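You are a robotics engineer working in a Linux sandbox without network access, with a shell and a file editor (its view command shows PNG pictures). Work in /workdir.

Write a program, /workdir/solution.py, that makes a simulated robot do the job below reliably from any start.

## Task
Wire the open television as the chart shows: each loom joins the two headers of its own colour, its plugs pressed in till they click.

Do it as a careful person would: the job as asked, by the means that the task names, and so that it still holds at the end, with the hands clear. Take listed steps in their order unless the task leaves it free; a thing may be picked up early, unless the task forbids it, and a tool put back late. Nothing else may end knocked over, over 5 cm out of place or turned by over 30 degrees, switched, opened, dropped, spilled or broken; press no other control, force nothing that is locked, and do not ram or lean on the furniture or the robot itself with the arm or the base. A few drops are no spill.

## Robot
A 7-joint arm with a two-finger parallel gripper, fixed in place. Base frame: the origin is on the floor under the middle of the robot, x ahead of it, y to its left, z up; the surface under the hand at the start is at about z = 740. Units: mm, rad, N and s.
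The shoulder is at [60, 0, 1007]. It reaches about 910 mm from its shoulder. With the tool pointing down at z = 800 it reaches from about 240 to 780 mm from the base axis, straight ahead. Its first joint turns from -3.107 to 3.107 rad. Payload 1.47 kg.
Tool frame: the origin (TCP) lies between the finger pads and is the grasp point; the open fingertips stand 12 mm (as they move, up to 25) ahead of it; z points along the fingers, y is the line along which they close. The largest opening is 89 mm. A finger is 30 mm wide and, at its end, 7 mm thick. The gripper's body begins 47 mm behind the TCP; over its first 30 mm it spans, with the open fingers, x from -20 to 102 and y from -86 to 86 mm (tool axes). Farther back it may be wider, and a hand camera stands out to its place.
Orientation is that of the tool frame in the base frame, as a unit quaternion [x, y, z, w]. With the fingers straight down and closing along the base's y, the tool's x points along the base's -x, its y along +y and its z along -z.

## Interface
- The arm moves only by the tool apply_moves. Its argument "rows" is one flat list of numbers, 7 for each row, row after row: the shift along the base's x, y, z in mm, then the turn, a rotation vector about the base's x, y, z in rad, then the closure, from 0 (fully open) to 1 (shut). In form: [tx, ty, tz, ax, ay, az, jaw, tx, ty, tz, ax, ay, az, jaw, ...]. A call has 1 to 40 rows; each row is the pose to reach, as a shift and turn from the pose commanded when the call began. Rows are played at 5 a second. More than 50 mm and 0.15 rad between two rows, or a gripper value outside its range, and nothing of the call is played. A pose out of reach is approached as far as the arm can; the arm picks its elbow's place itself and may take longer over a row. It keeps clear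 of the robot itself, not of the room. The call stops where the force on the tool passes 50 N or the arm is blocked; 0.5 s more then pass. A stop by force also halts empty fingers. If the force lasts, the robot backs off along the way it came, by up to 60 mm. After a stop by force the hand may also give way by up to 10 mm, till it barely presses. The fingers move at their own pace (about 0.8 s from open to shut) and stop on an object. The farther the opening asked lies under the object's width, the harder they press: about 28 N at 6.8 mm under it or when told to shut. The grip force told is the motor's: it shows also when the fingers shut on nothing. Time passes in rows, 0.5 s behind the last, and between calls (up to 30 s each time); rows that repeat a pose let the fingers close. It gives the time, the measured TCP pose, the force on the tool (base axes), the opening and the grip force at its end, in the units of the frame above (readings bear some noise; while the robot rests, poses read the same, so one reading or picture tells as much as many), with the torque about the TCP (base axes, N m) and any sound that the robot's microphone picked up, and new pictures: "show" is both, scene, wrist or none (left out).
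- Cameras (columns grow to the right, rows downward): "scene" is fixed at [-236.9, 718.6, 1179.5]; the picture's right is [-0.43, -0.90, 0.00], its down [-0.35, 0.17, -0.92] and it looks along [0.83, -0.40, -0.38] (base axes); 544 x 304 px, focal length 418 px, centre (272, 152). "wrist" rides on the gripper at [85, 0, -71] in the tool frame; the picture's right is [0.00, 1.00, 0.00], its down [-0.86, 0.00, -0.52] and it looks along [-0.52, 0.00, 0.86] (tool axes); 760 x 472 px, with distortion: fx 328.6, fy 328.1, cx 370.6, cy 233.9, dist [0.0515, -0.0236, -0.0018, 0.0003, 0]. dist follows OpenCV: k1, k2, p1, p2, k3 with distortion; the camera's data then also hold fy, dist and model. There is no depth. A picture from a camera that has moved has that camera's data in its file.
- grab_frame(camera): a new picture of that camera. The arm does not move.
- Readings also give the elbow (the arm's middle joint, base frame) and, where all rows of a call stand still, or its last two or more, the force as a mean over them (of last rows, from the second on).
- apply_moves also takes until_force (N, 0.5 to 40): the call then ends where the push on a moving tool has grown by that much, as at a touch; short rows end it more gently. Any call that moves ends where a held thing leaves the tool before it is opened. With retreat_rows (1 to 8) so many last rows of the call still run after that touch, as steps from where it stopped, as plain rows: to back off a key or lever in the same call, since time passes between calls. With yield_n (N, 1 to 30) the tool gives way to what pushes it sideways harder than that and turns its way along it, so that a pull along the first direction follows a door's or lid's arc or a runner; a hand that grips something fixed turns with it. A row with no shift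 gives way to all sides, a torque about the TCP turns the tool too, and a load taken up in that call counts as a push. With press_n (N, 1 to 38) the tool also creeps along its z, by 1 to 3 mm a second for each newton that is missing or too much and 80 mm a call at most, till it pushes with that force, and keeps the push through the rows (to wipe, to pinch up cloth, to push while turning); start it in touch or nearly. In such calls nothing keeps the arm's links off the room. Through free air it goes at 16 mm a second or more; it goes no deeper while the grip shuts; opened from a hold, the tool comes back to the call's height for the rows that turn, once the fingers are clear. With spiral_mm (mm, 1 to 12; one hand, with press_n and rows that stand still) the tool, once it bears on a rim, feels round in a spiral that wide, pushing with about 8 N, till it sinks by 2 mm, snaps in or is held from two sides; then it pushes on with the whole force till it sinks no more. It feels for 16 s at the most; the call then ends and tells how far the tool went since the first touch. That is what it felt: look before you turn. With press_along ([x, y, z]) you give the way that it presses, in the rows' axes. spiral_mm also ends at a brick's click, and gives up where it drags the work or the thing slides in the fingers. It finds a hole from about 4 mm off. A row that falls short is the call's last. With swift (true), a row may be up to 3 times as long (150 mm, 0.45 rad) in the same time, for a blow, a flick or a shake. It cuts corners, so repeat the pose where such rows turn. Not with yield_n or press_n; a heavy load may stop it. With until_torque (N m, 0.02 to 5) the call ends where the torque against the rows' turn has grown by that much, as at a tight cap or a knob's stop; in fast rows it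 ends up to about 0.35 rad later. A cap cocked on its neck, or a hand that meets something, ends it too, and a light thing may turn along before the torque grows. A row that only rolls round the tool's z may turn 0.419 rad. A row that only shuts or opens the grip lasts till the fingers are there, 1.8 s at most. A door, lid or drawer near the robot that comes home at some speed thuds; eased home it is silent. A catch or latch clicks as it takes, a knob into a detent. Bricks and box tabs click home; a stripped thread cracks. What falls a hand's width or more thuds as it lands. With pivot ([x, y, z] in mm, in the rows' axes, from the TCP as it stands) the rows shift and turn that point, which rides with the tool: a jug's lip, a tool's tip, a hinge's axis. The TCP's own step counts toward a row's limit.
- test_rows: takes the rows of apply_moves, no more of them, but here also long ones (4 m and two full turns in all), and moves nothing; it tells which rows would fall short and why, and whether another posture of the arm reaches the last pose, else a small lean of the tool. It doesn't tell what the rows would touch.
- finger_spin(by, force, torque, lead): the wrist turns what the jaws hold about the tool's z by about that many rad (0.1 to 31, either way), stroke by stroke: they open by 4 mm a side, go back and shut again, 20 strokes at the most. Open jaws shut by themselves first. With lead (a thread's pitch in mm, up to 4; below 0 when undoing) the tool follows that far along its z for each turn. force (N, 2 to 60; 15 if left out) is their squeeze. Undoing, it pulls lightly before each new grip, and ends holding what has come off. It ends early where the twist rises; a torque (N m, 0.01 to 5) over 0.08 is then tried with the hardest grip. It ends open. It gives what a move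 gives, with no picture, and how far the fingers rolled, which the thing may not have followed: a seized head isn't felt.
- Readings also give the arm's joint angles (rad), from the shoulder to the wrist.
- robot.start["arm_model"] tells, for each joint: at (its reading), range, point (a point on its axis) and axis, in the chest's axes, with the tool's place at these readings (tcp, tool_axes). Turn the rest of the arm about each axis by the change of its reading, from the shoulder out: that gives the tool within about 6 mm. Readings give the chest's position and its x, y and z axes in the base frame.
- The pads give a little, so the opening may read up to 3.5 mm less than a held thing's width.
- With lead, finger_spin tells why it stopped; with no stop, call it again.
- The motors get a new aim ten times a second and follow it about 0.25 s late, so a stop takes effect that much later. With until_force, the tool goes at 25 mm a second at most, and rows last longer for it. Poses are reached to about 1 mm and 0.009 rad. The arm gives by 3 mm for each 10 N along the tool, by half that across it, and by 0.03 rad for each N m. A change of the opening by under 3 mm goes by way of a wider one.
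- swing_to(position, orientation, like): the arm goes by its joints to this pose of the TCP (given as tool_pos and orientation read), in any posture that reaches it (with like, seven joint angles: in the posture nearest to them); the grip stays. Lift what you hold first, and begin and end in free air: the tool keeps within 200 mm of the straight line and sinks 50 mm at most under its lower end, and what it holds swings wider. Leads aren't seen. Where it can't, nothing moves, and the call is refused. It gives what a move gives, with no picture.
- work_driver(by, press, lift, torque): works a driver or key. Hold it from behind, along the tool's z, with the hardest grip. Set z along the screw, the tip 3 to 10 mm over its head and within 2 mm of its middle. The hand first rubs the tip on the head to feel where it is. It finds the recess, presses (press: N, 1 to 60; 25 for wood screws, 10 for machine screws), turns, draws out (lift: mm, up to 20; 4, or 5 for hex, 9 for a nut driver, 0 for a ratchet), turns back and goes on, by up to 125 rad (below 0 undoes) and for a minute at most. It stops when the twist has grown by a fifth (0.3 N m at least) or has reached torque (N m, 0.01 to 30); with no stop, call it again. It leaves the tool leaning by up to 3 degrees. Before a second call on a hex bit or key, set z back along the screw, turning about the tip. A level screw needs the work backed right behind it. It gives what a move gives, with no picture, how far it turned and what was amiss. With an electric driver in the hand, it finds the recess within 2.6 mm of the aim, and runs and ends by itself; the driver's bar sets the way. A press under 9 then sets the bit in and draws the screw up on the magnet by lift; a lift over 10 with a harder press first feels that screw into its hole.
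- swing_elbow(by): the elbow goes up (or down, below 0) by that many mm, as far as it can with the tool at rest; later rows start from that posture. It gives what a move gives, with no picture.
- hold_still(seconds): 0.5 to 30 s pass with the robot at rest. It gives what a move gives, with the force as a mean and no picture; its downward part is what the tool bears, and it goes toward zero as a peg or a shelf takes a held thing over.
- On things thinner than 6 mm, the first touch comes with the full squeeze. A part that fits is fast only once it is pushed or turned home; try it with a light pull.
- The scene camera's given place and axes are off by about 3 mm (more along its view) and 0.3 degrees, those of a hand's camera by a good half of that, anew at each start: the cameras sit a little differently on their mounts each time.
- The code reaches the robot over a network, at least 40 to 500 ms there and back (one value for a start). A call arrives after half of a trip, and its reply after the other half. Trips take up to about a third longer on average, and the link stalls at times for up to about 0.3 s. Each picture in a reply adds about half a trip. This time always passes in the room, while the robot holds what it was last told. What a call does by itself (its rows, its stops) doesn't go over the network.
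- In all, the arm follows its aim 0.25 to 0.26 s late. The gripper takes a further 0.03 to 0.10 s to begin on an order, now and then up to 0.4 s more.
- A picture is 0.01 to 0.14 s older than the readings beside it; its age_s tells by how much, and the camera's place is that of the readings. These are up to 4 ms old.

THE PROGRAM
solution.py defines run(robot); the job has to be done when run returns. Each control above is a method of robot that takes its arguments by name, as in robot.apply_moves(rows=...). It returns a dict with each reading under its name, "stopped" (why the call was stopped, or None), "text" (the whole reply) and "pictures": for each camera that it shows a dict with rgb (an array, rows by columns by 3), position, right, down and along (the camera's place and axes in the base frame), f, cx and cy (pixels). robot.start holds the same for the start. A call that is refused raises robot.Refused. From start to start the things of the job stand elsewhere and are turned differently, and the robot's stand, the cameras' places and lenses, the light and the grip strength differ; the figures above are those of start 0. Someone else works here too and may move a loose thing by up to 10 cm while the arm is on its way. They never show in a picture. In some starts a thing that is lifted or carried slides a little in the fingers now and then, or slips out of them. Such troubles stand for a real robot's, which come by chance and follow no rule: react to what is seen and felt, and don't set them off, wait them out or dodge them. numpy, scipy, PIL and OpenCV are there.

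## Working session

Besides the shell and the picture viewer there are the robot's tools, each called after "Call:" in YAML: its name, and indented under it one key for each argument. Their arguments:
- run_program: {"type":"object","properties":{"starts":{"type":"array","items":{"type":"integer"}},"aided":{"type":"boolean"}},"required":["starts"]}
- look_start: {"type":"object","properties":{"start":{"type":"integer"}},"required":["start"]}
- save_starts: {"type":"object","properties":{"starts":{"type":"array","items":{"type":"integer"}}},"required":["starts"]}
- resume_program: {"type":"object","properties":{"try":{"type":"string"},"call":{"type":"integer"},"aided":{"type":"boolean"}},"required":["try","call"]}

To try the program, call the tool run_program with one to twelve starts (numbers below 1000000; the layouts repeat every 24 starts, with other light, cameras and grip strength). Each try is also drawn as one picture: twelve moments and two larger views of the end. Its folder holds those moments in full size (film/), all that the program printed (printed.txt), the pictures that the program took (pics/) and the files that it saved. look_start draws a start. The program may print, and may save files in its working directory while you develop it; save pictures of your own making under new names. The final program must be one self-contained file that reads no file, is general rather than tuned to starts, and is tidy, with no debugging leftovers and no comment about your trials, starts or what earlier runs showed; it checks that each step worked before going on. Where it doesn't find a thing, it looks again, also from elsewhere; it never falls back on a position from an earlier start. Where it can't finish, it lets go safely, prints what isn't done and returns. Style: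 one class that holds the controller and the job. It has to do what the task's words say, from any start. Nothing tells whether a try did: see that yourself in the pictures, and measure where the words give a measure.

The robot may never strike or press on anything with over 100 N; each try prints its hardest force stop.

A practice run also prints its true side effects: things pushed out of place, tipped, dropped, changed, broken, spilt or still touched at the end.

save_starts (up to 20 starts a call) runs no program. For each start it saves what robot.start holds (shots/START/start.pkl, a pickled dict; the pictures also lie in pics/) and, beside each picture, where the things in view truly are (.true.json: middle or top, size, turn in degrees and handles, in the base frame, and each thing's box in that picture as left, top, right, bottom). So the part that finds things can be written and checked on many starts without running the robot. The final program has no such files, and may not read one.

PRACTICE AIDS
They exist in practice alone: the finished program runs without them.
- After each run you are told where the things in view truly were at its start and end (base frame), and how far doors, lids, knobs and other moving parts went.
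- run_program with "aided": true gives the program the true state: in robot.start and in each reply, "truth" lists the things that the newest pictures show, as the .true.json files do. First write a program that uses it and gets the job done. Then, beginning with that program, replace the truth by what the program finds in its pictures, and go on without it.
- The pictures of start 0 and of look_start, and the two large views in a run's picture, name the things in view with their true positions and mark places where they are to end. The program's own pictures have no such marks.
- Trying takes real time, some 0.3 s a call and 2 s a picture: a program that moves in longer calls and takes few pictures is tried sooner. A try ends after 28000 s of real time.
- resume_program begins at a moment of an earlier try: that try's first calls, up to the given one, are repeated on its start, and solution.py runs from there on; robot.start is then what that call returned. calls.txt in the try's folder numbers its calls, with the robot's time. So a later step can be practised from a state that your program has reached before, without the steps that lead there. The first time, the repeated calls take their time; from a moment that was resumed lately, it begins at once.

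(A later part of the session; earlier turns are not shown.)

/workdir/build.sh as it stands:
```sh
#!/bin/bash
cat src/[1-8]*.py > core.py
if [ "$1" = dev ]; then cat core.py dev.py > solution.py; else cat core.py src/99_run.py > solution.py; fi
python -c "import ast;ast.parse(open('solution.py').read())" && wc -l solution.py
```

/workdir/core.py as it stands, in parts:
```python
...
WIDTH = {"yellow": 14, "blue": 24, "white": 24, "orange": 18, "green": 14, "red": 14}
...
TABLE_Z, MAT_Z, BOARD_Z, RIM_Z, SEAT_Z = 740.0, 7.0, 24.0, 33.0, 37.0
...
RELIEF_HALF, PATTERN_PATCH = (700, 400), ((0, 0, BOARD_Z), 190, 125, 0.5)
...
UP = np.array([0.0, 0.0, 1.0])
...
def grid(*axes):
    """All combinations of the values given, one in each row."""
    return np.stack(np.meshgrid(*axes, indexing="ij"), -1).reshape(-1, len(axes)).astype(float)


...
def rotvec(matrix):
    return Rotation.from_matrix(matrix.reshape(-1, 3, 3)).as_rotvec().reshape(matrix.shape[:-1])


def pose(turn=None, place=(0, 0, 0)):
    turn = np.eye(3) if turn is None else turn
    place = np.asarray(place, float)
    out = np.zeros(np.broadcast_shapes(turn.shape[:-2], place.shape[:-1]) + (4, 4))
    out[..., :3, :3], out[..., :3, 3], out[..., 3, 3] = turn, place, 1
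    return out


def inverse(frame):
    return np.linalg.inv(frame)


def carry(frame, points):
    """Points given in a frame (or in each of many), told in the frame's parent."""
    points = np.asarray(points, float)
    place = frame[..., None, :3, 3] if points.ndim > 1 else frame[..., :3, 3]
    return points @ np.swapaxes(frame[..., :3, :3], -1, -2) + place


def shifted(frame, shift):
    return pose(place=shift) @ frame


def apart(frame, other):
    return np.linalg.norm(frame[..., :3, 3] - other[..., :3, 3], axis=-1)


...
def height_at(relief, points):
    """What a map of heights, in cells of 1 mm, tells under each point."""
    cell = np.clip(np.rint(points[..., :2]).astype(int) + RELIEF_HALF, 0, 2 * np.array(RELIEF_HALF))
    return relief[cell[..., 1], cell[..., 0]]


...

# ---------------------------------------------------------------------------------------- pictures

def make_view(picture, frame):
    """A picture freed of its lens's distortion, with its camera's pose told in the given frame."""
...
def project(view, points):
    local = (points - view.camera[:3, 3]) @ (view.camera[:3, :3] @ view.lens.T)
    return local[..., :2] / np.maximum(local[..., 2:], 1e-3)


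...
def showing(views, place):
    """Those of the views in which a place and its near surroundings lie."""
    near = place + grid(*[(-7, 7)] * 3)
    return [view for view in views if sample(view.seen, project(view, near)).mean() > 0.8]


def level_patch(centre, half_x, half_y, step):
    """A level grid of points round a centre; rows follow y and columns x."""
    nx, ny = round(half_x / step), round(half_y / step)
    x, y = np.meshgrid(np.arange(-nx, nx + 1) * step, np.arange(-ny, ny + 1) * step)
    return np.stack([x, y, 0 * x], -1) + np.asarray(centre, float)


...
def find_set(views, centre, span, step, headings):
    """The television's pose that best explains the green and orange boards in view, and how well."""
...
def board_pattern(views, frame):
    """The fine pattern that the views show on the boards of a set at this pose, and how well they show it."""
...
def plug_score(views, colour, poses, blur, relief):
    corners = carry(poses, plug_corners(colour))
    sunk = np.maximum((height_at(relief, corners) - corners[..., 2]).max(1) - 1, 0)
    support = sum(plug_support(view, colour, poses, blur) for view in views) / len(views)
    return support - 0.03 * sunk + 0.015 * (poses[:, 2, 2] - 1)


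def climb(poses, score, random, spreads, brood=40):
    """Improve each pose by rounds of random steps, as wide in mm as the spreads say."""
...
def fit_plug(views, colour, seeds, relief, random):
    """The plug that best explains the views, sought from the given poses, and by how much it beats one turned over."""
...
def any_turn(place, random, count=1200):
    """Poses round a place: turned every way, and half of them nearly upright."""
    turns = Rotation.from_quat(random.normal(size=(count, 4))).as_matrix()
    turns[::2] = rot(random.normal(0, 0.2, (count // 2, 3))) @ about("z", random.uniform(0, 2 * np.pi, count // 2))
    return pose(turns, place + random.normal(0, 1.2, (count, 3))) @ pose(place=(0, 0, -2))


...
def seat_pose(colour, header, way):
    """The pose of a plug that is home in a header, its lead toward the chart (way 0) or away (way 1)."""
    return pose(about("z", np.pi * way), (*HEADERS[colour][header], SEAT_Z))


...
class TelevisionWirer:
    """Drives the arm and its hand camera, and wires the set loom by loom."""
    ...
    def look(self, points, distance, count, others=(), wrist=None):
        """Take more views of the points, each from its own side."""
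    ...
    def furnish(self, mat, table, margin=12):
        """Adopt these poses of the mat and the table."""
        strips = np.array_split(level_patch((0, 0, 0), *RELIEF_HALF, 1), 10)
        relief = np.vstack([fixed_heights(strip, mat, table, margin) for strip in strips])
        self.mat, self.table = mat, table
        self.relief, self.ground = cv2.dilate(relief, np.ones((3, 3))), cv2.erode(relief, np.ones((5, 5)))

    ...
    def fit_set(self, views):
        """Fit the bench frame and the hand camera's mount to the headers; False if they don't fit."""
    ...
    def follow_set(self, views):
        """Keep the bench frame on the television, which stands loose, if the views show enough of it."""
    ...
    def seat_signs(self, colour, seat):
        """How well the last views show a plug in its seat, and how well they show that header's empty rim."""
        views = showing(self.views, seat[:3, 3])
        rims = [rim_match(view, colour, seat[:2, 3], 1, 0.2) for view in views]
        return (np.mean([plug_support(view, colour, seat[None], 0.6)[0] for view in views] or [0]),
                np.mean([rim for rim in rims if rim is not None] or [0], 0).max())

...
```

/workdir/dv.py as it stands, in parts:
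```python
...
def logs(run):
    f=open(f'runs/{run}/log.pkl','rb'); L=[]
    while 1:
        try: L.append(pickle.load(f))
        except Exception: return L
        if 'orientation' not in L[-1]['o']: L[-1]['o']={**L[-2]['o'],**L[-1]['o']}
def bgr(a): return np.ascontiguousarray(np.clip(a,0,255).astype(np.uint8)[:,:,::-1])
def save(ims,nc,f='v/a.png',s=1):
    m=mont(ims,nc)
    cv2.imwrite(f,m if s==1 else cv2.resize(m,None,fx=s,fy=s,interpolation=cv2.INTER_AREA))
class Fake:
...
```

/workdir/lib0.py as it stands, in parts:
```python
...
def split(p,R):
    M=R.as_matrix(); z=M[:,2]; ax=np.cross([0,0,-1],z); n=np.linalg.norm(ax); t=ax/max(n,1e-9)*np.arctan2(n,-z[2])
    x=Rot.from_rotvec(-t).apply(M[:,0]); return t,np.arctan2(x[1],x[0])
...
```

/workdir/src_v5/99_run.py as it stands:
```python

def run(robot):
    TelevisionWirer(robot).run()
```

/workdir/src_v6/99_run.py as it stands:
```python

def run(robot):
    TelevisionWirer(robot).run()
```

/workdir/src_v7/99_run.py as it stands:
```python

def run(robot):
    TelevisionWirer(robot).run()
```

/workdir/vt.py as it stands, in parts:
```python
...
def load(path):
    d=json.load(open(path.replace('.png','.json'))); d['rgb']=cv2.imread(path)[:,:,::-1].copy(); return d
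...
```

Call:
run_program:
  starts: [313,314,315,316,317,319,320,322]

```text
start 313: the program ran to its end; ended at 1115 s after 336 calls; force stops 0; side effects: none; picture: runs/024_start313/film.png
truly, at the start (base frame, mm): white loom middle [474.0, 84.0, 755.0]; white loom plug middle [461.0, 104.0, 757.0], turned 145.0 degrees; white loom plug middle [509.0, 76.0, 757.0], turned -1.0 degrees; red loom middle [525.0, -421.0, 755.0]; red loom plug middle [446.0, -449.0, 757.0], turned -116.0 degrees; red loom plug middle [525.0, -371.0, 757.0], turned -80.0 degrees; blue loom middle [486.0, 165.0, 753.0]; blue loom plug middle [448.0, 123.0, 757.0], turned 77.0 degrees; blue loom plug middle [520.0, 199.0, 757.0], turned -79.0 degrees; green loom middle [493.0, -536.0, 753.0]; green loom plug middle [420.0, -518.0, 757.0], turned 136.0 degrees; green loom plug middle [540.0, -494.0, 757.0], turned -87.0 degrees; yellow loom middle [505.0, 243.0, 754.0]; yellow loom plug middle [445.0, 191.0, 757.0], turned 8.0 degrees; yellow loom plug middle [525.0, 269.0, 757.0], turned -69.0 degrees; orange loom middle [478.0, -541.0, 754.0]
truly, at the end (base frame, mm): white loom middle [481.0, -145.0, 774.0]; white loom plug middle [482.0, -192.0, 777.0], turned -88.0 degrees; white loom plug middle [472.0, -101.0, 777.0], turned 92.0 degrees; red loom middle [599.0, -61.0, 771.0]; red loom plug middle [528.0, -101.0, 777.0], turned -93.0 degrees; red loom plug middle [585.0, -12.0, 777.0], turned -85.0 degrees; blue loom middle [555.0, -168.0, 772.0]; blue loom plug middle [532.0, -204.0, 777.0], turned 92.0 degrees; blue loom plug middle [586.0, -140.0, 777.0], turned -88.0 degrees; green loom middle [411.0, -169.0, 781.0]; green loom plug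 middle [402.0, -75.0, 777.0], turned 92.0 degrees; green loom plug middle [443.0, -223.0, 777.0], turned -90.0 degrees; yellow loom middle [414.0, -241.0, 773.0]; yellow loom plug middle [483.0, -288.0, 777.0], turned 91.0 degrees; yellow loom plug middle [401.0, -231.0, 777.0], turned 92.0 degrees; orange loom middle [469.0, -216.0, 774.0]

start 314: the program ran to its end; ended at 1875 s after 561 calls; force stops 0; side effects: none; picture: runs/024_start314/film.png
truly, at the start (base frame, mm): white loom middle [320.0, 468.0, 760.0]; white loom plug middle [318.0, 390.0, 757.0], turned 92.0 degrees; white loom plug middle [322.0, 546.0, 757.0], turned -87.0 degrees; red loom middle [667.0, 65.0, 765.0]; red loom plug middle [667.0, 33.0, 757.0], turned 66.0 degrees; red loom plug middle [699.0, 100.0, 757.0], turned 129.0 degrees; blue loom middle [284.0, 522.0, 756.0]; blue loom plug middle [267.0, 441.0, 757.0], turned 52.0 degrees; green loom middle [802.0, 36.0, 753.0]; green loom plug middle [811.0, 51.0, 757.0], turned 134.0 degrees; green loom plug middle [845.0, -4.0, 757.0], turned 135.0 degrees; yellow loom middle [251.0, 527.0, 754.0]; yellow loom plug middle [306.0, 549.0, 757.0], turned 139.0 degrees; orange loom middle [798.0, -16.0, 753.0]; orange loom plug middle [742.0, -91.0, 757.0], turned -125.0 degrees; orange loom plug middle [793.0, 70.0, 757.0], turned 64.0 degrees
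truly, at the end (base frame, mm): white loom middle [476.0, 262.0, 781.0]; white loom plug middle [530.0, 222.0, 777.0], turned 135.0 degrees; white loom plug middle [458.0, 280.0, 777.0], turned 133.0 degrees; red loom middle [507.0, 388.0, 784.0]; red loom plug middle [477.0, 423.0, 777.0], turned -50.0 degrees; red loom plug middle [498.0, 320.0, 777.0], turned -41.0 degrees; blue loom middle [610.0, 304.0, 776.0]; blue loom plug middle [574.0, 248.0, 777.0], turned -43.0 degrees; blue loom plug middle [567.0, 332.0, 777.0], turned -46.0 degrees; green loom middle [464.0, 185.0, 781.0]; green loom plug middle [522.0, 172.0, 777.0], turned -48.0 degrees; green loom plug middle [390.0, 250.0, 777.0], turned 139.0 degrees; yellow loom middle [529.0, 111.0, 777.0]; yellow loom plug middle [596.0, 154.0, 777.0], turned 130.0 degrees; yellow loom plug middle [498.0, 137.0, 777.0], turned 138.0 degrees; orange loom middle [523.0, 180.0, 782.0]

start 315: the program ran to its end; ended at 1058 s after 316 calls; force stops 0; side effects: none; picture: runs/024_start315/film.png
truly, at the start (base frame, mm): white loom middle [268.0, 489.0, 754.0]; white loom plug middle [222.0, 437.0, 757.0], turned 94.0 degrees; white loom plug middle [313.0, 518.0, 760.0], turned -100.0 degrees; red loom middle [477.0, 87.0, 748.0]; red loom plug middle [389.0, 144.0, 750.0], turned -145.0 degrees; red loom plug middle [551.0, 28.0, 751.0], turned -17.0 degrees; blue loom middle [285.0, 600.0, 761.0]; blue loom plug middle [268.0, 511.0, 757.0], turned -72.0 degrees; blue loom plug middle [273.0, 667.0, 757.0], turned -17.0 degrees; green loom middle [806.0, 149.0, 762.0]; green loom plug middle [870.0, 110.0, 757.0], turned 85.0 degrees; green loom plug middle [792.0, 199.0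, 757.0], turned -88.0 degrees; yellow loom middle [169.0, 470.0, 754.0]; yellow loom plug middle [166.0, 428.0, 751.0], turned -75.0 degrees; yellow loom plug middle [204.0, 473.0, 758.0], turned 71.0 degrees; orange loom middle [686.0, 20.0, 754.0]
truly, at the end (base frame, mm): white loom middle [478.0, 331.0, 773.0]; white loom plug middle [529.0, 294.0, 777.0], turned 136.0 degrees; white loom plug middle [458.0, 353.0, 777.0], turned -46.0 degrees; red loom middle [474.0, 451.0, 780.0]; red loom plug middle [477.0, 496.0, 777.0], turned 132.0 degrees; red loom plug middle [498.0, 392.0, 777.0], turned -44.0 degrees; blue loom middle [582.0, 342.0, 784.0]; blue loom plug middle [574.0, 320.0, 777.0], turned 135.0 degrees; blue loom plug middle [567.0, 404.0, 777.0], turned -46.0 degrees; green loom middle [442.0, 272.0, 777.0]; green loom plug middle [522.0, 245.0, 777.0], turned 132.0 degrees; green loom plug middle [390.0, 322.0, 777.0], turned -47.0 degrees; yellow loom middle [532.0, 191.0, 780.0]; yellow loom plug middle [498.0, 209.0, 777.0], turned 134.0 degrees; yellow loom plug middle [596.0, 227.0, 777.0], turned 133.0 degrees; orange loom middle [511.0, 230.0, 772.0]

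start 316: the program ran to its end; ended at 1146 s after 312 calls; force stops 0; side effects: none; picture: runs/024_start316/film.png
truly, at the start (base frame, mm): white loom middle [379.0, 578.0, 756.0]; white loom plug middle [323.0, 541.0, 757.0], turned -43.0 degrees; white loom plug middle [347.0, 600.0, 757.0], turned -78.0 degrees; red loom middle [708.0, 148.0, 755.0]; red loom plug middle [693.0, 86.0, 757.0], turned 53.0 degrees; red loom plug middle [734.0, 206.0, 757.0], turned -127.0 degrees; blue loom middle [432.0, 572.0, 761.0]; blue loom plug middle [335.0, 578.0, 757.0], turned -123.0 degrees; blue loom plug middle [507.0, 602.0, 757.0], turned -158.0 degrees; green loom middle [752.0, 133.0, 753.0]; green loom plug middle [724.0, 19.0, 757.0], turned -59.0 degrees; green loom plug middle [772.0, 218.0, 757.0], turned 39.0 degrees; yellow loom middle [236.0, 611.0, 754.0]; yellow loom plug middle [275.0, 582.0, 757.0], turned 153.0 degrees; yellow loom plug middle [281.0, 659.0, 757.0], turned 93.0 degrees; orange loom middle [622.0, 74.0, 753.0]
truly, at the end (base frame, mm): white loom middle [540.0, 371.0, 785.0]; white loom plug middle [476.0, 393.0, 777.0], turned -47.0 degrees; white loom plug middle [548.0, 335.0, 777.0], turned -44.0 degrees; red loom middle [503.0, 485.0, 777.0]; red loom plug middle [515.0, 433.0, 777.0], turned 130.0 degrees; red loom plug middle [494.0, 536.0, 777.0], turned -50.0 degrees; blue loom middle [606.0, 390.0, 783.0]; blue loom plug middle [584.0, 445.0, 777.0], turned 137.0 degrees; blue loom plug middle [591.0, 362.0, 777.0], turned -44.0 degrees; green loom middle [494.0, 369.0, 778.0]; green loom plug middle [408.0, 362.0, 777.0], turned -47.0 degrees; green loom plug middle [540.0, 285.0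, 777.0], turned -46.0 degrees; yellow loom middle [538.0, 228.0, 776.0]; yellow loom plug middle [615.0, 268.0, 777.0], turned 139.0 degrees; yellow loom plug middle [517.0, 250.0, 777.0], turned 134.0 degrees; orange loom middle [565.0, 313.0, 778.0]

start 317: the program ran to its end; ended at 1496 s after 417 calls; force stops 0; side effects: none; picture: runs/024_start317/film.png
truly, at the start (base frame, mm): white loom middle [428.0, 253.0, 760.0]; white loom plug middle [410.0, 304.0, 757.0], turned 131.0 degrees; white loom plug middle [459.0, 276.0, 757.0], turned -140.0 degrees; red loom middle [430.0, -224.0, 753.0]; blue loom middle [430.0, 372.0, 754.0]; blue loom plug middle [400.0, 321.0, 757.0], turned 55.0 degrees; blue loom plug middle [428.0, 427.0, 757.0], turned -113.0 degrees; green loom middle [289.0, -186.0, 755.0]; yellow loom middle [556.0, 311.0, 756.0]; yellow loom plug middle [451.0, 318.0, 757.0], turned -91.0 degrees; yellow loom plug middle [636.0, 288.0, 750.0], turned -38.0 degrees; orange loom middle [561.0, -453.0, 752.0]; orange loom plug middle [524.0, -418.0, 750.0], turned -104.0 degrees; orange loom plug middle [533.0, -389.0, 758.0], turned 178.0 degrees; open television middle [412.0, 48.0, 763.0], turned -88.0 degrees
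truly, at the end (base frame, mm): white loom middle [402.0, 72.0, 783.0]; white loom plug middle [403.0, 8.0, 777.0], turned -86.0 degrees; white loom plug middle [390.0, 100.0, 777.0], turned 91.0 degrees; red loom middle [501.0, 154.0, 773.0]; red loom plug middle [446.0, 102.0, 777.0], turned -89.0 degrees; red loom plug middle [500.0, 192.0, 777.0], turned 93.0 degrees; blue loom middle [474.0, 35.0, 778.0]; blue loom plug middle [505.0, 64.0, 777.0], turned -90.0 degrees; blue loom plug middle [453.0, -2.0, 777.0], turned 90.0 degrees; green loom middle [290.0, 43.0, 772.0]; green loom plug middle [319.0, 123.0, 777.0], turned 94.0 degrees; green loom plug middle [364.0, -23.0, 777.0], turned 91.0 degrees; yellow loom middle [374.0, -85.0, 777.0]; yellow loom plug middle [323.0, -33.0, 777.0], turned -91.0 degrees; yellow loom plug middle [406.0, -87.0, 777.0], turned 91.0 degrees; orange loom middle [388.0, -29.0, 790.0]

start 319: the program ran to its end; ended at 2178 s after 653 calls; force stops 0; side effects: none; picture: runs/024_start319/film.png
truly, at the start (base frame, mm): white loom middle [272.0, 205.0, 755.0]; white loom plug middle [220.0, 270.0, 750.0], turned 125.0 degrees; white loom plug middle [329.0, 137.0, 750.0], turned -35.0 degrees; red loom middle [739.0, 17.0, 753.0]; blue loom middle [432.0, 581.0, 754.0]; blue loom plug middle [497.0, 556.0, 750.0], turned -106.0 degrees; blue loom plug middle [372.0, 618.0, 757.0], turned 90.0 degrees; green loom middle [763.0, -9.0, 754.0]; yellow loom middle [224.0, 455.0, 754.0]; yellow loom plug middle [286.0, 450.0, 757.0], turned -19.0 degrees; orange loom middle [808.0, -123.0, 752.0]; orange loom plug middle [758.0, -244.0, 750.0], turned 27.0 degrees; orange loom plug middle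 [863.0, -1.0, 757.0], turned -167.0 degrees; open television middle [572.0, 218.0, 763.0], turned -46.0 degrees; job board middle [572.0, 218.0, 747.0], turned -46.0 degrees
truly, at the end (base frame, mm): white loom middle [557.0, 244.0, 784.0]; white loom plug middle [591.0, 180.0, 777.0], turned -48.0 degrees; white loom plug middle [521.0, 240.0, 777.0], turned -48.0 degrees; red loom middle [556.0, 331.0, 772.0]; red loom plug middle [561.0, 279.0, 777.0], turned 138.0 degrees; red loom plug middle [543.0, 383.0, 777.0], turned -42.0 degrees; blue loom middle [635.0, 229.0, 776.0]; blue loom plug middle [631.0, 290.0, 777.0], turned 133.0 degrees; blue loom plug middle [636.0, 206.0, 777.0], turned 135.0 degrees; green loom middle [493.0, 159.0, 775.0]; green loom plug middle [583.0, 131.0, 777.0], turned 129.0 degrees; green loom plug middle [452.0, 211.0, 777.0], turned 136.0 degrees; yellow loom middle [581.0, 70.0, 776.0]; yellow loom plug middle [657.0, 112.0, 777.0], turned 137.0 degrees; yellow loom plug middle [558.0, 96.0, 777.0], turned 128.0 degrees; orange loom middle [565.0, 134.0, 775.0]

start 320: the program ran to its end; ended at 1045 s after 303 calls; force stops 0; side effects: none; picture: runs/024_start320/film.png
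truly, at the start (base frame, mm): white loom middle [388.0, 446.0, 754.0]; white loom plug middle [358.0, 435.0, 757.0], turned 145.0 degrees; white loom plug middle [382.0, 494.0, 757.0], turned -65.0 degrees; red loom middle [711.0, 37.0, 754.0]; red loom plug middle [728.0, -20.0, 757.0], turned 122.0 degrees; blue loom middle [305.0, 466.0, 755.0]; blue loom plug middle [339.0, 440.0, 757.0], turned 113.0 degrees; blue loom plug middle [363.0, 499.0, 757.0], turned 94.0 degrees; green loom middle [817.0, 16.0, 753.0]; green loom plug middle [760.0, -87.0, 757.0], turned -14.0 degrees; green loom plug middle [807.0, 112.0, 757.0], turned -130.0 degrees; yellow loom middle [331.0, 643.0, 755.0]; yellow loom plug middle [350.0, 704.0, 750.0], turned 140.0 degrees; yellow loom plug middle [393.0, 643.0, 757.0], turned 114.0 degrees; orange loom middle [838.0, -29.0, 753.0]; orange loom plug middle [782.0, -46.0, 757.0], turned -159.0 degrees
truly, at the end (base frame, mm): white loom middle [552.0, 238.0, 776.0]; white loom plug middle [511.0, 287.0, 777.0], turned 137.0 degrees; white loom plug middle [583.0, 229.0, 777.0], turned -47.0 degrees; red loom middle [577.0, 399.0, 770.0]; red loom plug middle [529.0, 430.0, 777.0], turned -41.0 degrees; red loom plug middle [550.0, 327.0, 777.0], turned -48.0 degrees; blue loom middle [661.0, 322.0, 774.0]; blue loom plug middle [620.0, 339.0, 777.0], turned -46.0 degrees; blue loom plug middle [627.0, 255.0, 777.0], turned -45.0 degrees; green loom middle [480.0, 175.0, 772.0]; green loom plug middle [443.0, 256.0, 777.0], turned 137.0 degrees; green loom plug middle [576.0, 179.0, 777.0], turned 134.0 degrees; yellow loom middle [581.0, 113.0, 776.0]; yellow loom plug middle [552.0, 144.0, 777.0], turned 136.0 degrees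; yellow loom plug middle [650.0, 161.0, 777.0], turned 135.0 degrees; orange loom middle [561.0, 178.0, 779.0]

start 322: the program ran to its end; ended at 1225 s after 370 calls; force stops 0; side effects: none; picture: runs/024_start322/film.png
truly, at the start (base frame, mm): white loom middle [271.0, 493.0, 760.0]; white loom plug middle [201.0, 422.0, 757.0], turned -43.0 degrees; white loom plug middle [324.0, 552.0, 757.0], turned -107.0 degrees; red loom middle [708.0, 136.0, 754.0]; red loom plug middle [703.0, 68.0, 757.0], turned 58.0 degrees; red loom plug middle [734.0, 135.0, 757.0], turned -44.0 degrees; blue loom middle [289.0, 619.0, 765.0]; blue loom plug middle [309.0, 569.0, 757.0], turned -72.0 degrees; blue loom plug middle [253.0, 672.0, 756.0], turned 134.0 degrees; green loom middle [658.0, -25.0, 752.0]; green loom plug middle [554.0, 0.0, 750.0], turned -116.0 degrees; green loom plug middle [681.0, 19.0, 757.0], turned -156.0 degrees; yellow loom middle [317.0, 615.0, 756.0]; yellow loom plug middle [250.0, 631.0, 761.0], turned 8.0 degrees; orange loom middle [801.0, 14.0, 752.0]; orange loom plug middle [777.0, -56.0, 757.0], turned 155.0 degrees
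truly, at the end (base frame, mm): white loom middle [502.0, 292.0, 789.0]; white loom plug middle [484.0, 326.0, 777.0], turned 136.0 degrees; white loom plug middle [556.0, 268.0, 777.0], turned 136.0 degrees; red loom middle [529.0, 406.0, 776.0]; red loom plug middle [502.0, 469.0, 777.0], turned -51.0 degrees; red loom plug middle [524.0, 365.0, 777.0], turned 137.0 degrees; blue loom middle [605.0, 339.0, 785.0]; blue loom plug middle [601.0, 295.0, 777.0], turned -47.0 degrees; blue loom plug middle [593.0, 378.0, 777.0], turned 133.0 degrees; green loom middle [457.0, 215.0, 784.0]; green loom plug middle [417.0, 294.0, 777.0], turned 138.0 degrees; green loom plug middle [550.0, 218.0, 777.0], turned 131.0 degrees; yellow loom middle [567.0, 159.0, 783.0]; yellow loom plug middle [526.0, 183.0, 777.0], turned -48.0 degrees; yellow loom plug middle [624.0, 201.0, 777.0], turned 136.0 degrees; orange loom middle [572.0, 229.0, 776.0]
```

```bash
cd /workdir; wc -c runs/024_*/printed.txt; ls runs/024_start319 runs/024_start319/film; ls runs/024_start319/pics | tail -8; ls runs/024_start319/pics | wc -l; cat runs/024_start319/pics/$(ls runs/024_start319/pics | grep json | tail -1); cat mont.py
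```

```text
0 runs/024_start313/printed.txt
0 runs/024_start314/printed.txt
0 runs/024_start315/printed.txt
0 runs/024_start316/printed.txt
0 runs/024_start317/printed.txt
0 runs/024_start319/printed.txt
0 runs/024_start320/printed.txt
0 runs/024_start322/printed.txt
0 total
runs/024_start319:
calls.txt
film
film.png
pics
printed.txt
solution.py

runs/024_start319/film:
00_0s.png
01_50s.png
02_118s.png
03_197s.png
04_344s.png
05_492s.png
06_775s.png
07_1070s.png
08_1321s.png
09_1544s.png
10_1913s.png
11_2178s.png
661_wrist.json
661_wrist.png
711_wrist.json
711_wrist.png
712_wrist.json
712_wrist.png
713_wrist.json
713_wrist.png
466
{"position": [642.0, 363.2, 1021.9], "right": [0.4838, -0.8716, 0.0798], "down": [-0.7851, -0.3919, 0.4797], "along": [-0.3868, -0.2947, -0.8739], "f": 328.6, "cx": 370.6, "cy": 233.9, "fy": 328.1, "dist": [0.0515, -0.0236, -0.0018, 0.0003, 0], "model": "radial", "age_s": 0.025}import cv2,sys,numpy as np
def mont(ims,nc):
    h=max(i.shape[0] for i in ims);w=max(i.shape[1] for i in ims)
    nr=(len(ims)+nc-1)//nc
    M=np.zeros((nr*h,nc*w,3),np.uint8)
    for k,i in enumerate(ims):
        M[k//nc*h:k//nc*h+i.shape[0],k%nc*w:k%nc*w+i.shape[1]]=i
    return M
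```

View /workdir/runs/024_start319/film.png

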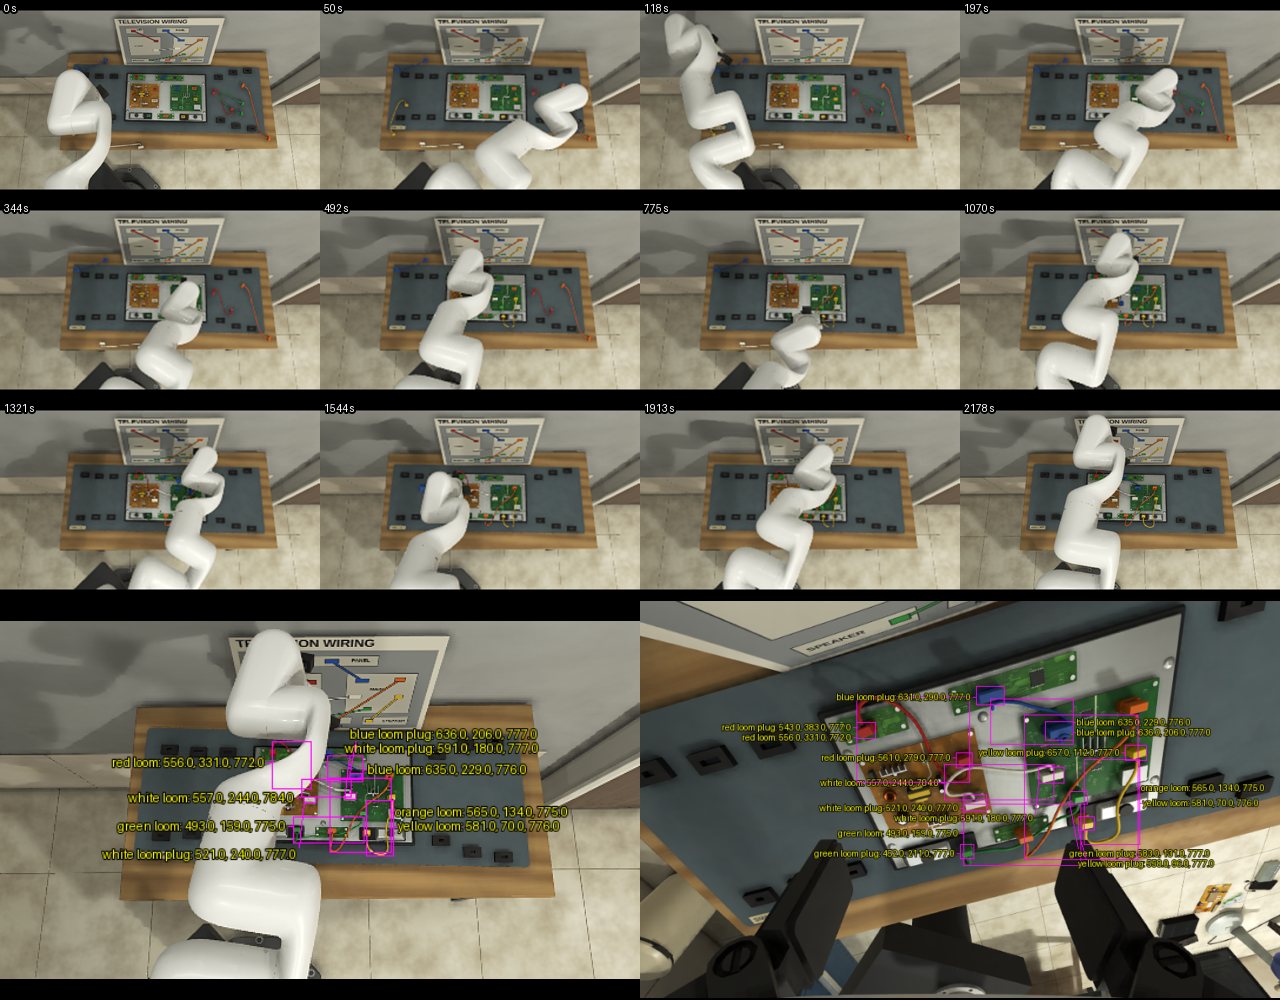

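```bash
cd /workdir && cat > chk.py <<'EOF'
"""measure all 12 plugs in the last three pictures of final-build runs; crops of the orange plugs -> v/a.png"""
from dv import *
import json, core
from core import *
def pic(f):
    d=json.load(open(f[:-3]+'json')); d['rgb']=cv2.imread(f)[:,:,::-1]; return d
def start_of(r):
    return {'pictures':{c:pic(f'{r}/pics/000_{c}.png') for c in ('scene','wrist') if os.path.exists(f'{r}/pics/000_{c}.png')}}
S0=logs('023_start240')[0]['o']
rows=[]
for r in sys.argv[1:]:
    fs=sorted(glob.glob(r+'/pics/*_wrist.png'),key=lambda f:int(os.path.basename(f).split('_')[0]))
    W=core.TelevisionWirer(Fake(S0)); M0=W.mount.copy()
    def view(f):
        p=pic(f); T=make_view(p,pose()).camera@inverse(M0)
        W.reply=dict(S0,pictures={'wrist':p},tool_pos=T[:3,3],orientation=Rotation.from_matrix(T[:3,:3]).as_quat(),opening=88.6)
        return W.view()
    first=[f for f in fs if not f.endswith('/000_wrist.png')][:4]
    W.bench=W.bench@find_set([view(f) for f in first],(400,100),450,6,np.radians(np.arange(0,360,5)))[1]
    vs=[view(f) for f in first]; ok=W.fit_set(vs)
    W.furnish(pose(),pose(place=(0,19,0)))
    places=level_patch(*PATTERN_PATCH); W.pattern=board_pattern(vs,pose())[0]*(height_at(cv2.dilate(W.ground,np.ones((15,15))),places)==BOARD_Z)
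    vs=[view(f) for f in fs[-3:]]; b=W.bench.copy(); W.follow_set(vs)
    out=[]; crops=[]
    for c in WIDTH:
        for h in (0,1):
            seeds=np.array([shifted(seat_pose(c,h,w),dz*UP) for w in (0,1) for dz in (0,2,4,6)]); sv=showing(vs,seeds[0,:3,3])
            P,s=climb(seeds,lambda p:plug_score(sv,c,p,0.4,W.ground*0),W.random,(0.8,0.6,0.5,0.4,0.3,0.2,0.15),80)
            d=P[0,:3,3]-seeds[0,:3,3]; out.append((c,d,s[0]))
            if c=='orange':
                for v in vs[-3:]:
                    u=project(v,seeds[0,:3,3]); k=328/np.linalg.norm(v.camera[:3,3]-seeds[0,:3,3])*22
                    crops.append(cv2.resize(cv2.getRectSubPix(bgr(v.rgb),(int(2*k),)*2,tuple(map(float,u))),(150,150),interpolation=cv2.INTER_CUBIC))
    z=[d[2] for c,d,s in out if c!='orange' and s>0.5]
    print(r,ok,'tv moved %.1f'%apart(b,W.bench),'others dz med %.1f sd %.1f n%d'%(np.median(z),np.std(z),len(z)),'orange',[(d.round(1).tolist(),round(float(s),2)) for c,d,s in out if c=='orange'],flush=True)
    cv2.putText(crops[0],r.split('start')[1],(2,14),0,.5,(255,255,255),1); rows+=crops
save(rows,6)
EOF
./py chk.py runs/024_*
```

```text
runs/024_start313 True tv moved 1.1 others dz med -0.2 sd 0.2 n7 orange [([-0.1, 0.4, -0.4], 0.44), ([-0.1, -0.6, -0.6], 0.35)]
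runs/024_start314 True tv moved 1.0 others dz med 0.3 sd 0.4 n8 orange [([0.3, -0.2, 0.3], 0.41), ([0.3, 0.3, -0.3], 0.4)]
runs/024_start315 True tv moved 1.0 others dz med 0.3 sd 0.5 n5 orange [([0.1, -0.4, -0.2], 0.43), ([0.3, -0.5, -0.6], 0.48)]Traceback (most recent call last):
  File "/workdir/chk.py", line 28, in <module>
    P,s=climb(seeds,lambda p:plug_score(sv,c,p,0.4,W.ground*0),W.random,(0.8,0.6,0.5,0.4,0.3,0.2,0.15),80)
        ~~~~~^^^^^^^^^^^^^^^^^^^^^^^^^^^^^^^^^^^^^^^^^^^^^^^^^^^^^^^^^^^^^^^^^^^^^^^^^^^^^^^^^^^^^^^^^^^^^
  File "/workdir/core.py", line 539, in climb
    scores = score(trials.reshape(-1, 4, 4)).reshape(len(poses), brood)
             ~~~~~^^^^^^^^^^^^^^^^^^^^^^^^^^
  File "/workdir/chk.py", line 28, in <lambda>
    P,s=climb(seeds,lambda p:plug_score(sv,c,p,0.4,W.ground*0),W.random,(0.8,0.6,0.5,0.4,0.3,0.2,0.15),80)
                             ~~~~~~~~~~^^^^^^^^^^^^^^^^^^^^^^^
  File "/workdir/core.py", line 529, in plug_score
    support = sum(plug_support(view, colour, poses, blur) for view in views) / len(views)
              ~~~~~~~~~~~~~~~~~~~~~~~~~~~~~~~~~~~~~~~~~~~~~~~~~~~~~~~~~~~~~~~^~~~~~~~~~~~
ZeroDivisionError: division by zero
```

```bash
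cd /workdir && sed -i 's/^            P,s=climb(seeds/            if not sv: print("  unseen",c,h); continue\n            P,s=climb(seeds/' chk.py && ./py chk.py runs/024_*
```

```text
runs/024_start313 True tv moved 1.1 others dz med -0.2 sd 0.2 n7 orange [([-0.1, 0.4, -0.4], 0.44), ([-0.1, -0.6, -0.6], 0.35)]
runs/024_start314 True tv moved 1.0 others dz med 0.3 sd 0.4 n8 orange [([0.3, -0.2, 0.3], 0.41), ([0.3, 0.3, -0.3], 0.4)]
runs/024_start315 True tv moved 1.0 others dz med 0.3 sd 0.5 n5 orange [([0.1, -0.4, -0.2], 0.43), ([0.3, -0.5, -0.6], 0.48)]
  unseen yellow 0
  unseen blue 0
  unseen blue 1
  unseen orange 0
  unseen red 0
  unseen red 1
runs/024_start316 True tv moved 0.5 others dz med -0.0 sd 0.1 n4 orange [([-0.1, 0.1, -0.2], 0.35)]
runs/024_start317 True tv moved 1.0 others dz med 0.0 sd 0.7 n7 orange [([-0.3, 0.1, -0.4], 0.43), ([1.7, 0.3, 1.0], 0.49)]
runs/024_start319 True tv moved 0.7 others dz med 0.4 sd 0.3 n5 orange [([0.6, -0.6, -0.4], 0.49), ([-0.4, -1.2, 0.4], 0.47)]
runs/024_start320 True tv moved 0.7 others dz med 0.0 sd 0.3 n7 orange [([0.0, -0.4, 0.5], 0.51), ([-0.3, -1.2, -0.1], 0.46)]
runs/024_start322 True tv moved 0.5 others dz med 0.6 sd 0.4 n7 orange [([0.6, 0.6, -0.3], 0.46), ([0.2, 0.5, -0.1], 0.34)]
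```

View /workdir/v/a.png

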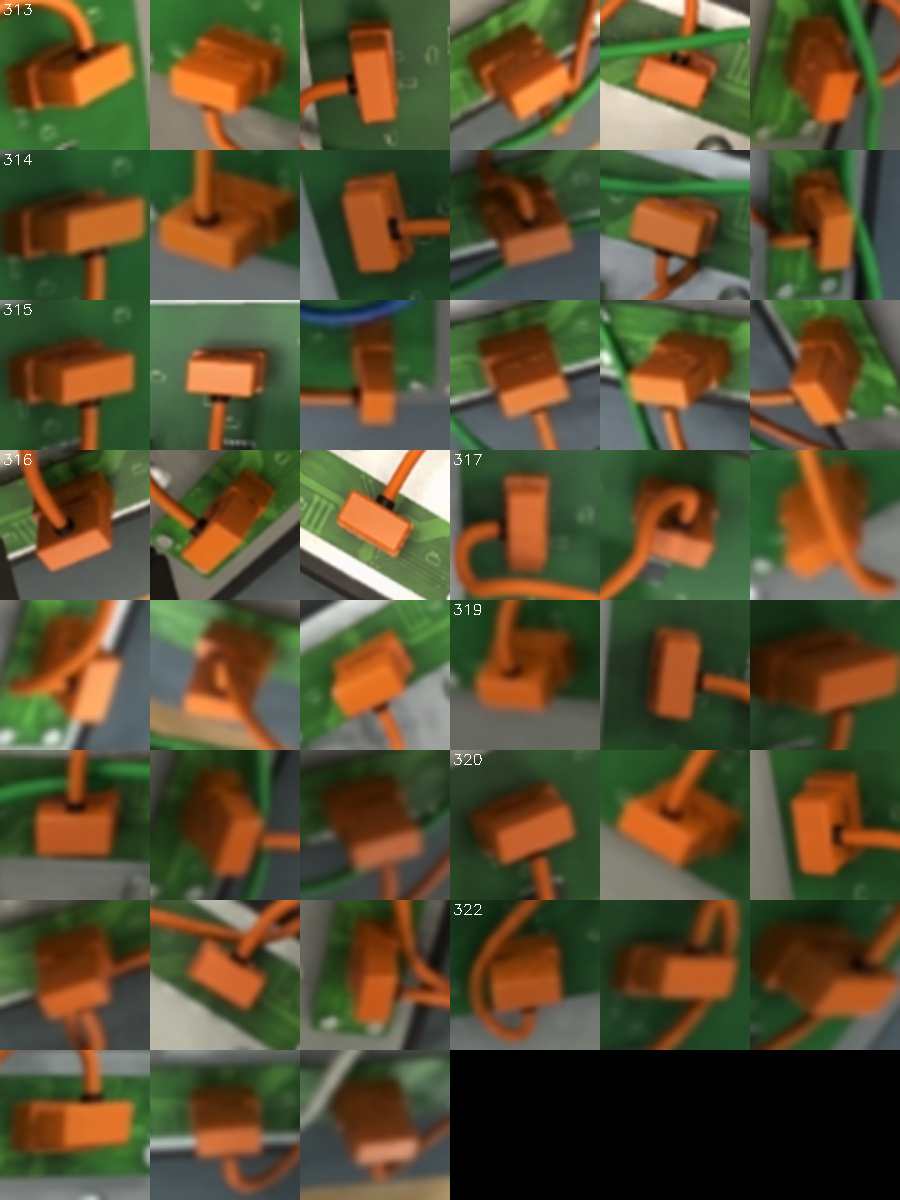

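```bash
cd /workdir && sed -i 's/for f in fs\[-3:\]\]; b=/for f in fs[-int(os.environ.get("N",3)):]]; b=/; s/for v in vs\[-3:\]:/for v in (sv*6)[:int(os.environ.get("N",3))]:/' chk.py && N=6 ./py chk.py runs/024_start316 runs/024_start317; ls runs/024_start317/pics | grep png | tail -8; ls runs/024_start316/pics | grep png | tail -8
```

```text
runs/024_start316 True tv moved 1.0 others dz med 0.2 sd 0.2 n7 orange [([-0.1, 0.0, 0.2], 0.46), ([0.2, 0.2, -0.5], 0.38)]
runs/024_start317 True tv moved 1.0 others dz med -0.1 sd 0.5 n8 orange [([0.8, 0.5, -0.5], 0.42), ([1.8, -0.4, 1.8], 0.56)]
425_wrist.png
426_wrist.png
428_wrist.png
429_wrist.png
430_wrist.png
468_wrist.png
469_wrist.png
470_wrist.png
302_wrist.png
303_wrist.png
354_wrist.png
355_wrist.png
356_wrist.png
358_wrist.png
359_wrist.png
360_wrist.png
```

View /workdir/v/a.png

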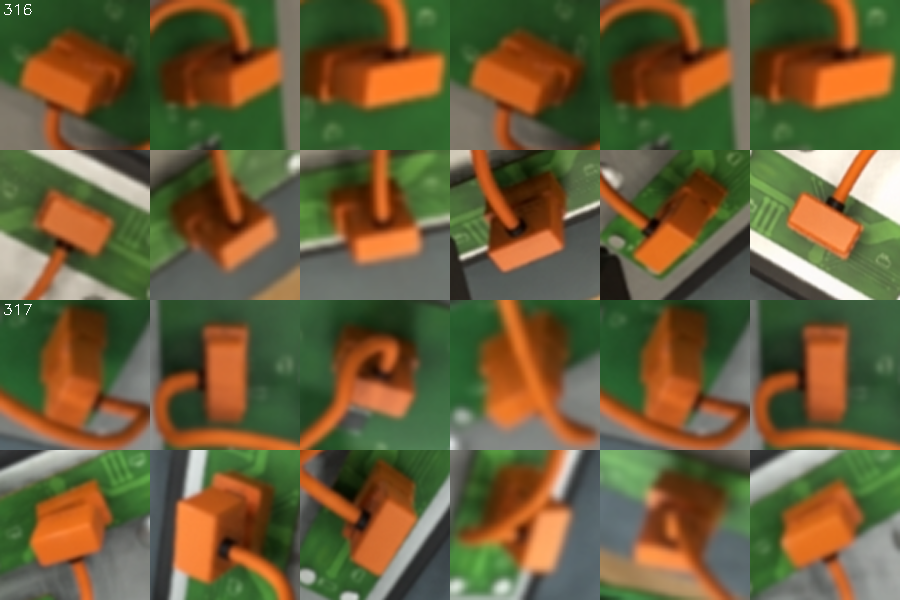

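View /workdir/runs/024_start317/film.png

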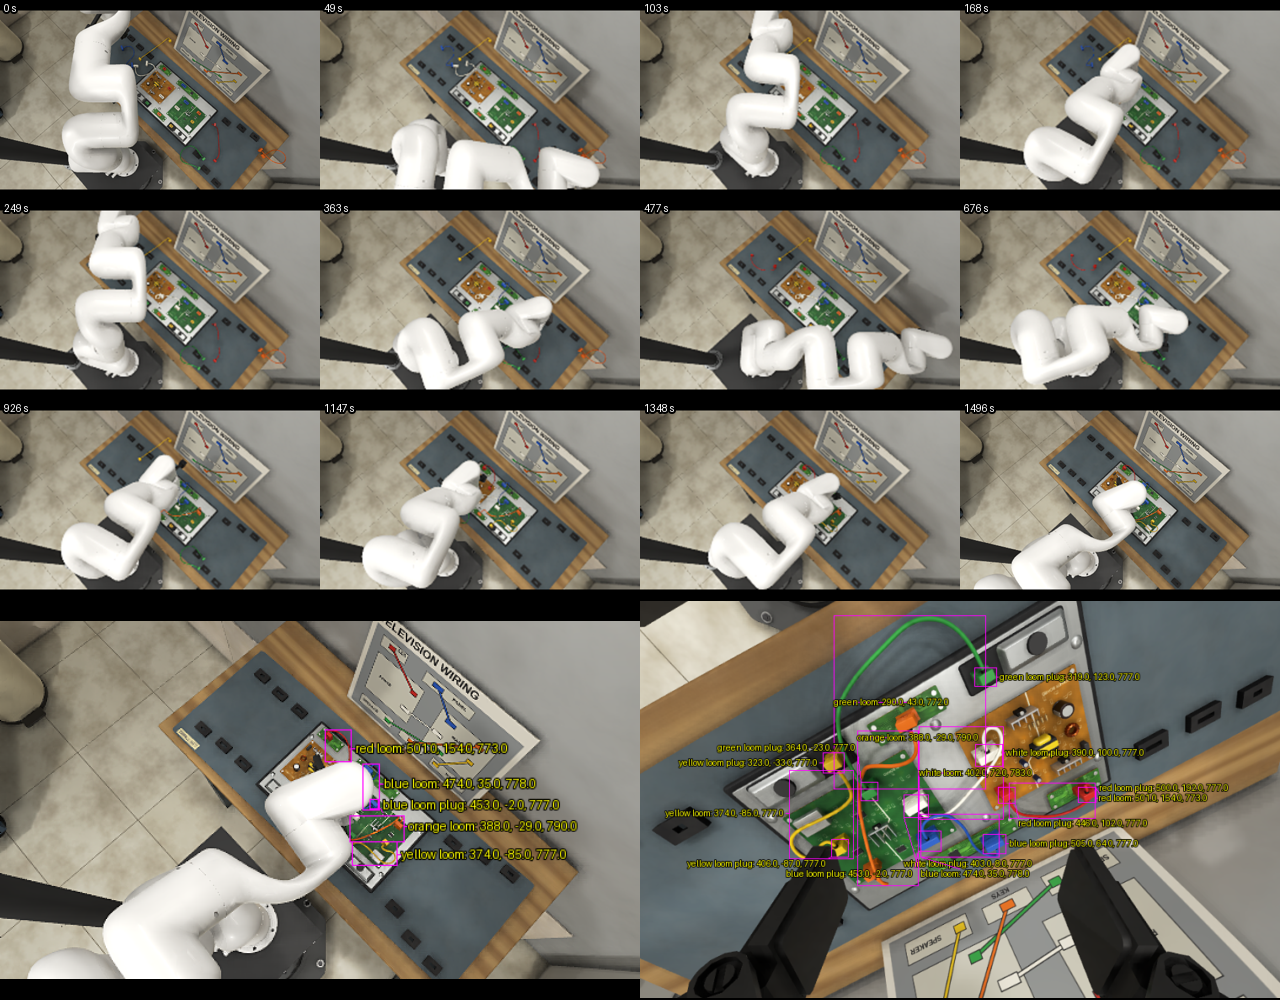

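```bash
cd /workdir && cat > /tmp/q.py <<'EOF'
import sys; sys.argv=['x','runs/024_start317']
import os; os.environ['N']='6'
exec(open('chk.py').read())
seat=seat_pose('orange',1,0); ims=[]
for f in fs[::-1]:
    v=view(f)
    if not showing([v],seat[:3,3]): continue
    dist=np.linalg.norm(v.camera[:3,3]-seat[:3,3])
    if dist>215: continue
    u=project(v,seat[:3,3]); k=328/dist*24
    im=cv2.resize(cv2.getRectSubPix(bgr(v.rgb),(int(2*k),)*2,tuple(map(float,u))),(250,250),interpolation=cv2.INTER_CUBIC)
    cv2.putText(im,os.path.basename(f)[:3],(2,14),0,.5,(255,255,255),1); ims.append(im)
    if len(ims)==20: break
save(ims[::-1],5)
sv=showing(vs,seat[:3,3]); p=fit_plug(sv,'orange',any_turn(seat[:3,3],W.random),W.ground,W.random); print(p.pose[:3,3]-seat[:3,3],np.degrees(rotvec(p.pose[:3,:3])),p.score, W.views.extend(vs) or W.seat_signs('orange',seat))
EOF
./py /tmp/q.py
```

```text
runs/024_start317 True tv moved 1.0 others dz med -0.1 sd 0.5 n8 orange [([0.8, 0.5, -0.5], 0.42), ([1.8, -0.4, 1.8], 0.56)]
[ 2.51 -0.64  2.03] [ 0.83  4.91 -1.65] 0.46146471508272835 (np.float32(0.20943616), np.float32(0.21133596))
```

View /workdir/v/a.png

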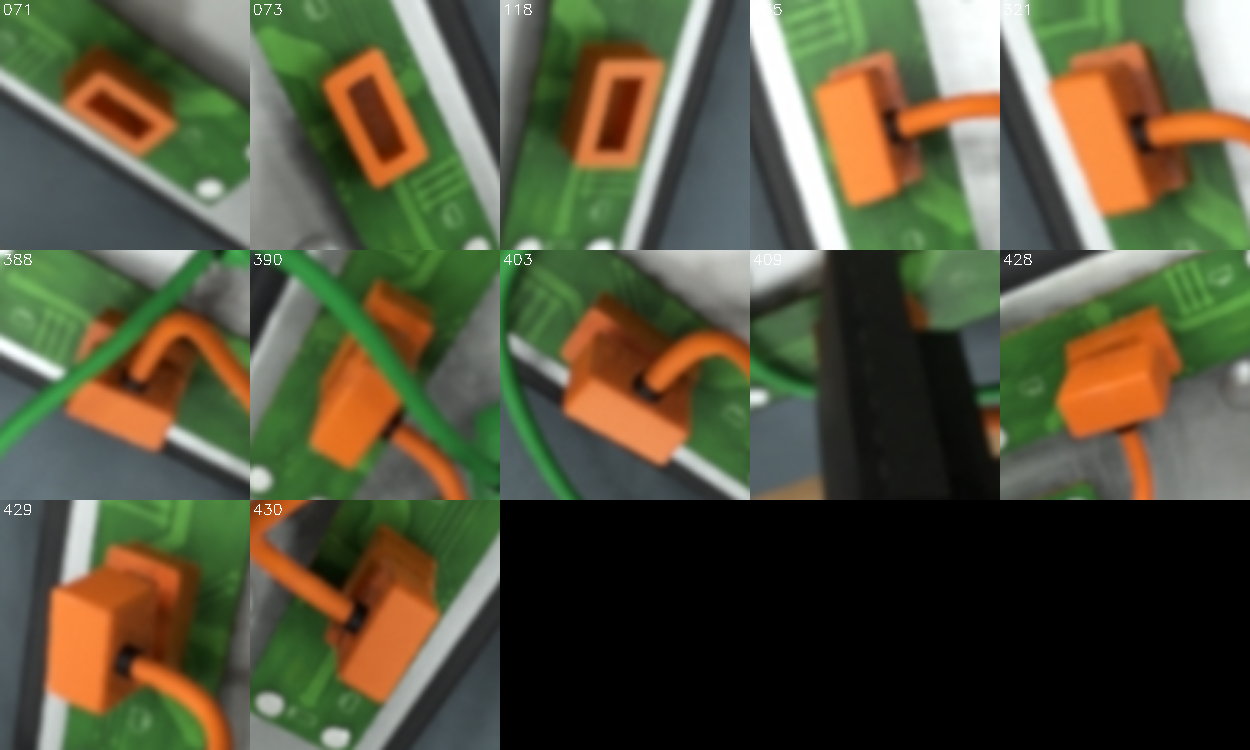

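```bash
cd /workdir && cat > /tmp/q.py <<'EOF'
import sys; sys.argv=['x','runs/024_start317']
exec(open('chk.py').read())
open('/tmp/cal317.txt','w').write('BENCH=np.array(%s)\nMOUNT=np.array(%s)\nBAL=np.array(%s)\n'%(W.bench.tolist(),W.mount.tolist(),W.balance.tolist()))
print(carry(W.bench,seat_pose('orange',1,0)[:3,3]))
EOF
./py /tmp/q.py; cat core.py /tmp/cal317.txt - > solution.py <<'EOF'
def run(robot):
    W=TelevisionWirer(robot); W.bench=BENCH; W.furnish(pose(),pose(place=(0,19,0)))
    seat=seat_pose('orange',1,0)
    for k in range(3):
        W.look(carry(seat, grid(*[(-10, 10)] * 3)), 140, 1, W.views)
        print([t for t in W.reply['truth'] if 'orange' in str(t)])
EOF
tail -3 runs/024_start317/calls.txt; ls runs/024_start317/pics | grep png | tr '\n' ' '
```

```text
runs/024_start317 True tv moved 1.0 others dz med 0.0 sd 0.7 n7 orange [([-0.3, 0.1, -0.4], 0.43), ([1.7, 0.3, 1.0], 0.49)]
[320.73  44.88 776.54]
415 1488.5 s apply_moves
416 1492.3 s apply_moves
417 1495.7 s apply_moves
000_scene.png 000_wrist.png 001_wrist.png 002_wrist.png 004_wrist.png 005_wrist.png 007_wrist.png 009_wrist.png 010_wrist.png 012_wrist.png 013_wrist.png 015_wrist.png 017_wrist.png 018_wrist.png 020_wrist.png 022_wrist.png 023_wrist.png 028_wrist.png 046_wrist.png 048_wrist.png 049_wrist.png 050_wrist.png 052_wrist.png 053_wrist.png 057_wrist.png 070_wrist.png 071_wrist.png 073_wrist.png 074_wrist.png 076_wrist.png 077_wrist.png 082_wrist.png 098_wrist.png 099_wrist.png 100_wrist.png 104_wrist.png 116_wrist.png 117_wrist.png 118_wrist.png 120_wrist.png 121_wrist.png 122_wrist.png 126_wrist.png 146_wrist.png 147_wrist.png 148_wrist.png 150_wrist.png 151_wrist.png 154_wrist.png 169_wrist.png 170_wrist.png 171_wrist.png 183_wrist.png 184_wrist.png 185_wrist.png 186_wrist.png 188_wrist.png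 191_wrist.png 201_wrist.png 202_wrist.png 203_wrist.png 204_wrist.png 205_wrist.png 206_wrist.png 207_wrist.png 218_wrist.png 219_wrist.png 220_wrist.png 221_wrist.png 222_wrist.png 233_wrist.png 234_wrist.png 235_wrist.png 237_wrist.png 238_wrist.png 241_wrist.png 254_wrist.png 255_wrist.png 256_wrist.png 257_wrist.png 258_wrist.png 261_wrist.png 264_wrist.png 278_wrist.png 279_wrist.png 280_wrist.png 283_wrist.png 295_wrist.png 296_wrist.png 297_wrist.png 298_wrist.png 299_wrist.png 300_wrist.png 304_wrist.png 318_wrist.png 319_wrist.png 321_wrist.png 325_wrist.png 336_wrist.png 337_wrist.png 338_wrist.png 341_wrist.png 342_wrist.png 343_wrist.png 346_wrist.png 365_wrist.png 366_wrist.png 367_wrist.png 369_wrist.png 370_wrist.png 374_wrist.png 388_wrist.png 390_wrist.png 391_wrist.png 401_wrist.png 402_wrist.png 403_wrist.png 404_wrist.png 405_wrist.png 409_wrist.png 421_wrist.png 422_wrist.png 423_wrist.png 424_wrist.png 425_wrist.png 426_wrist.png 428_wrist.png 429_wrist.png 430_wrist.png 468_wrist.png 469_wrist.png 470_wrist.png 
```

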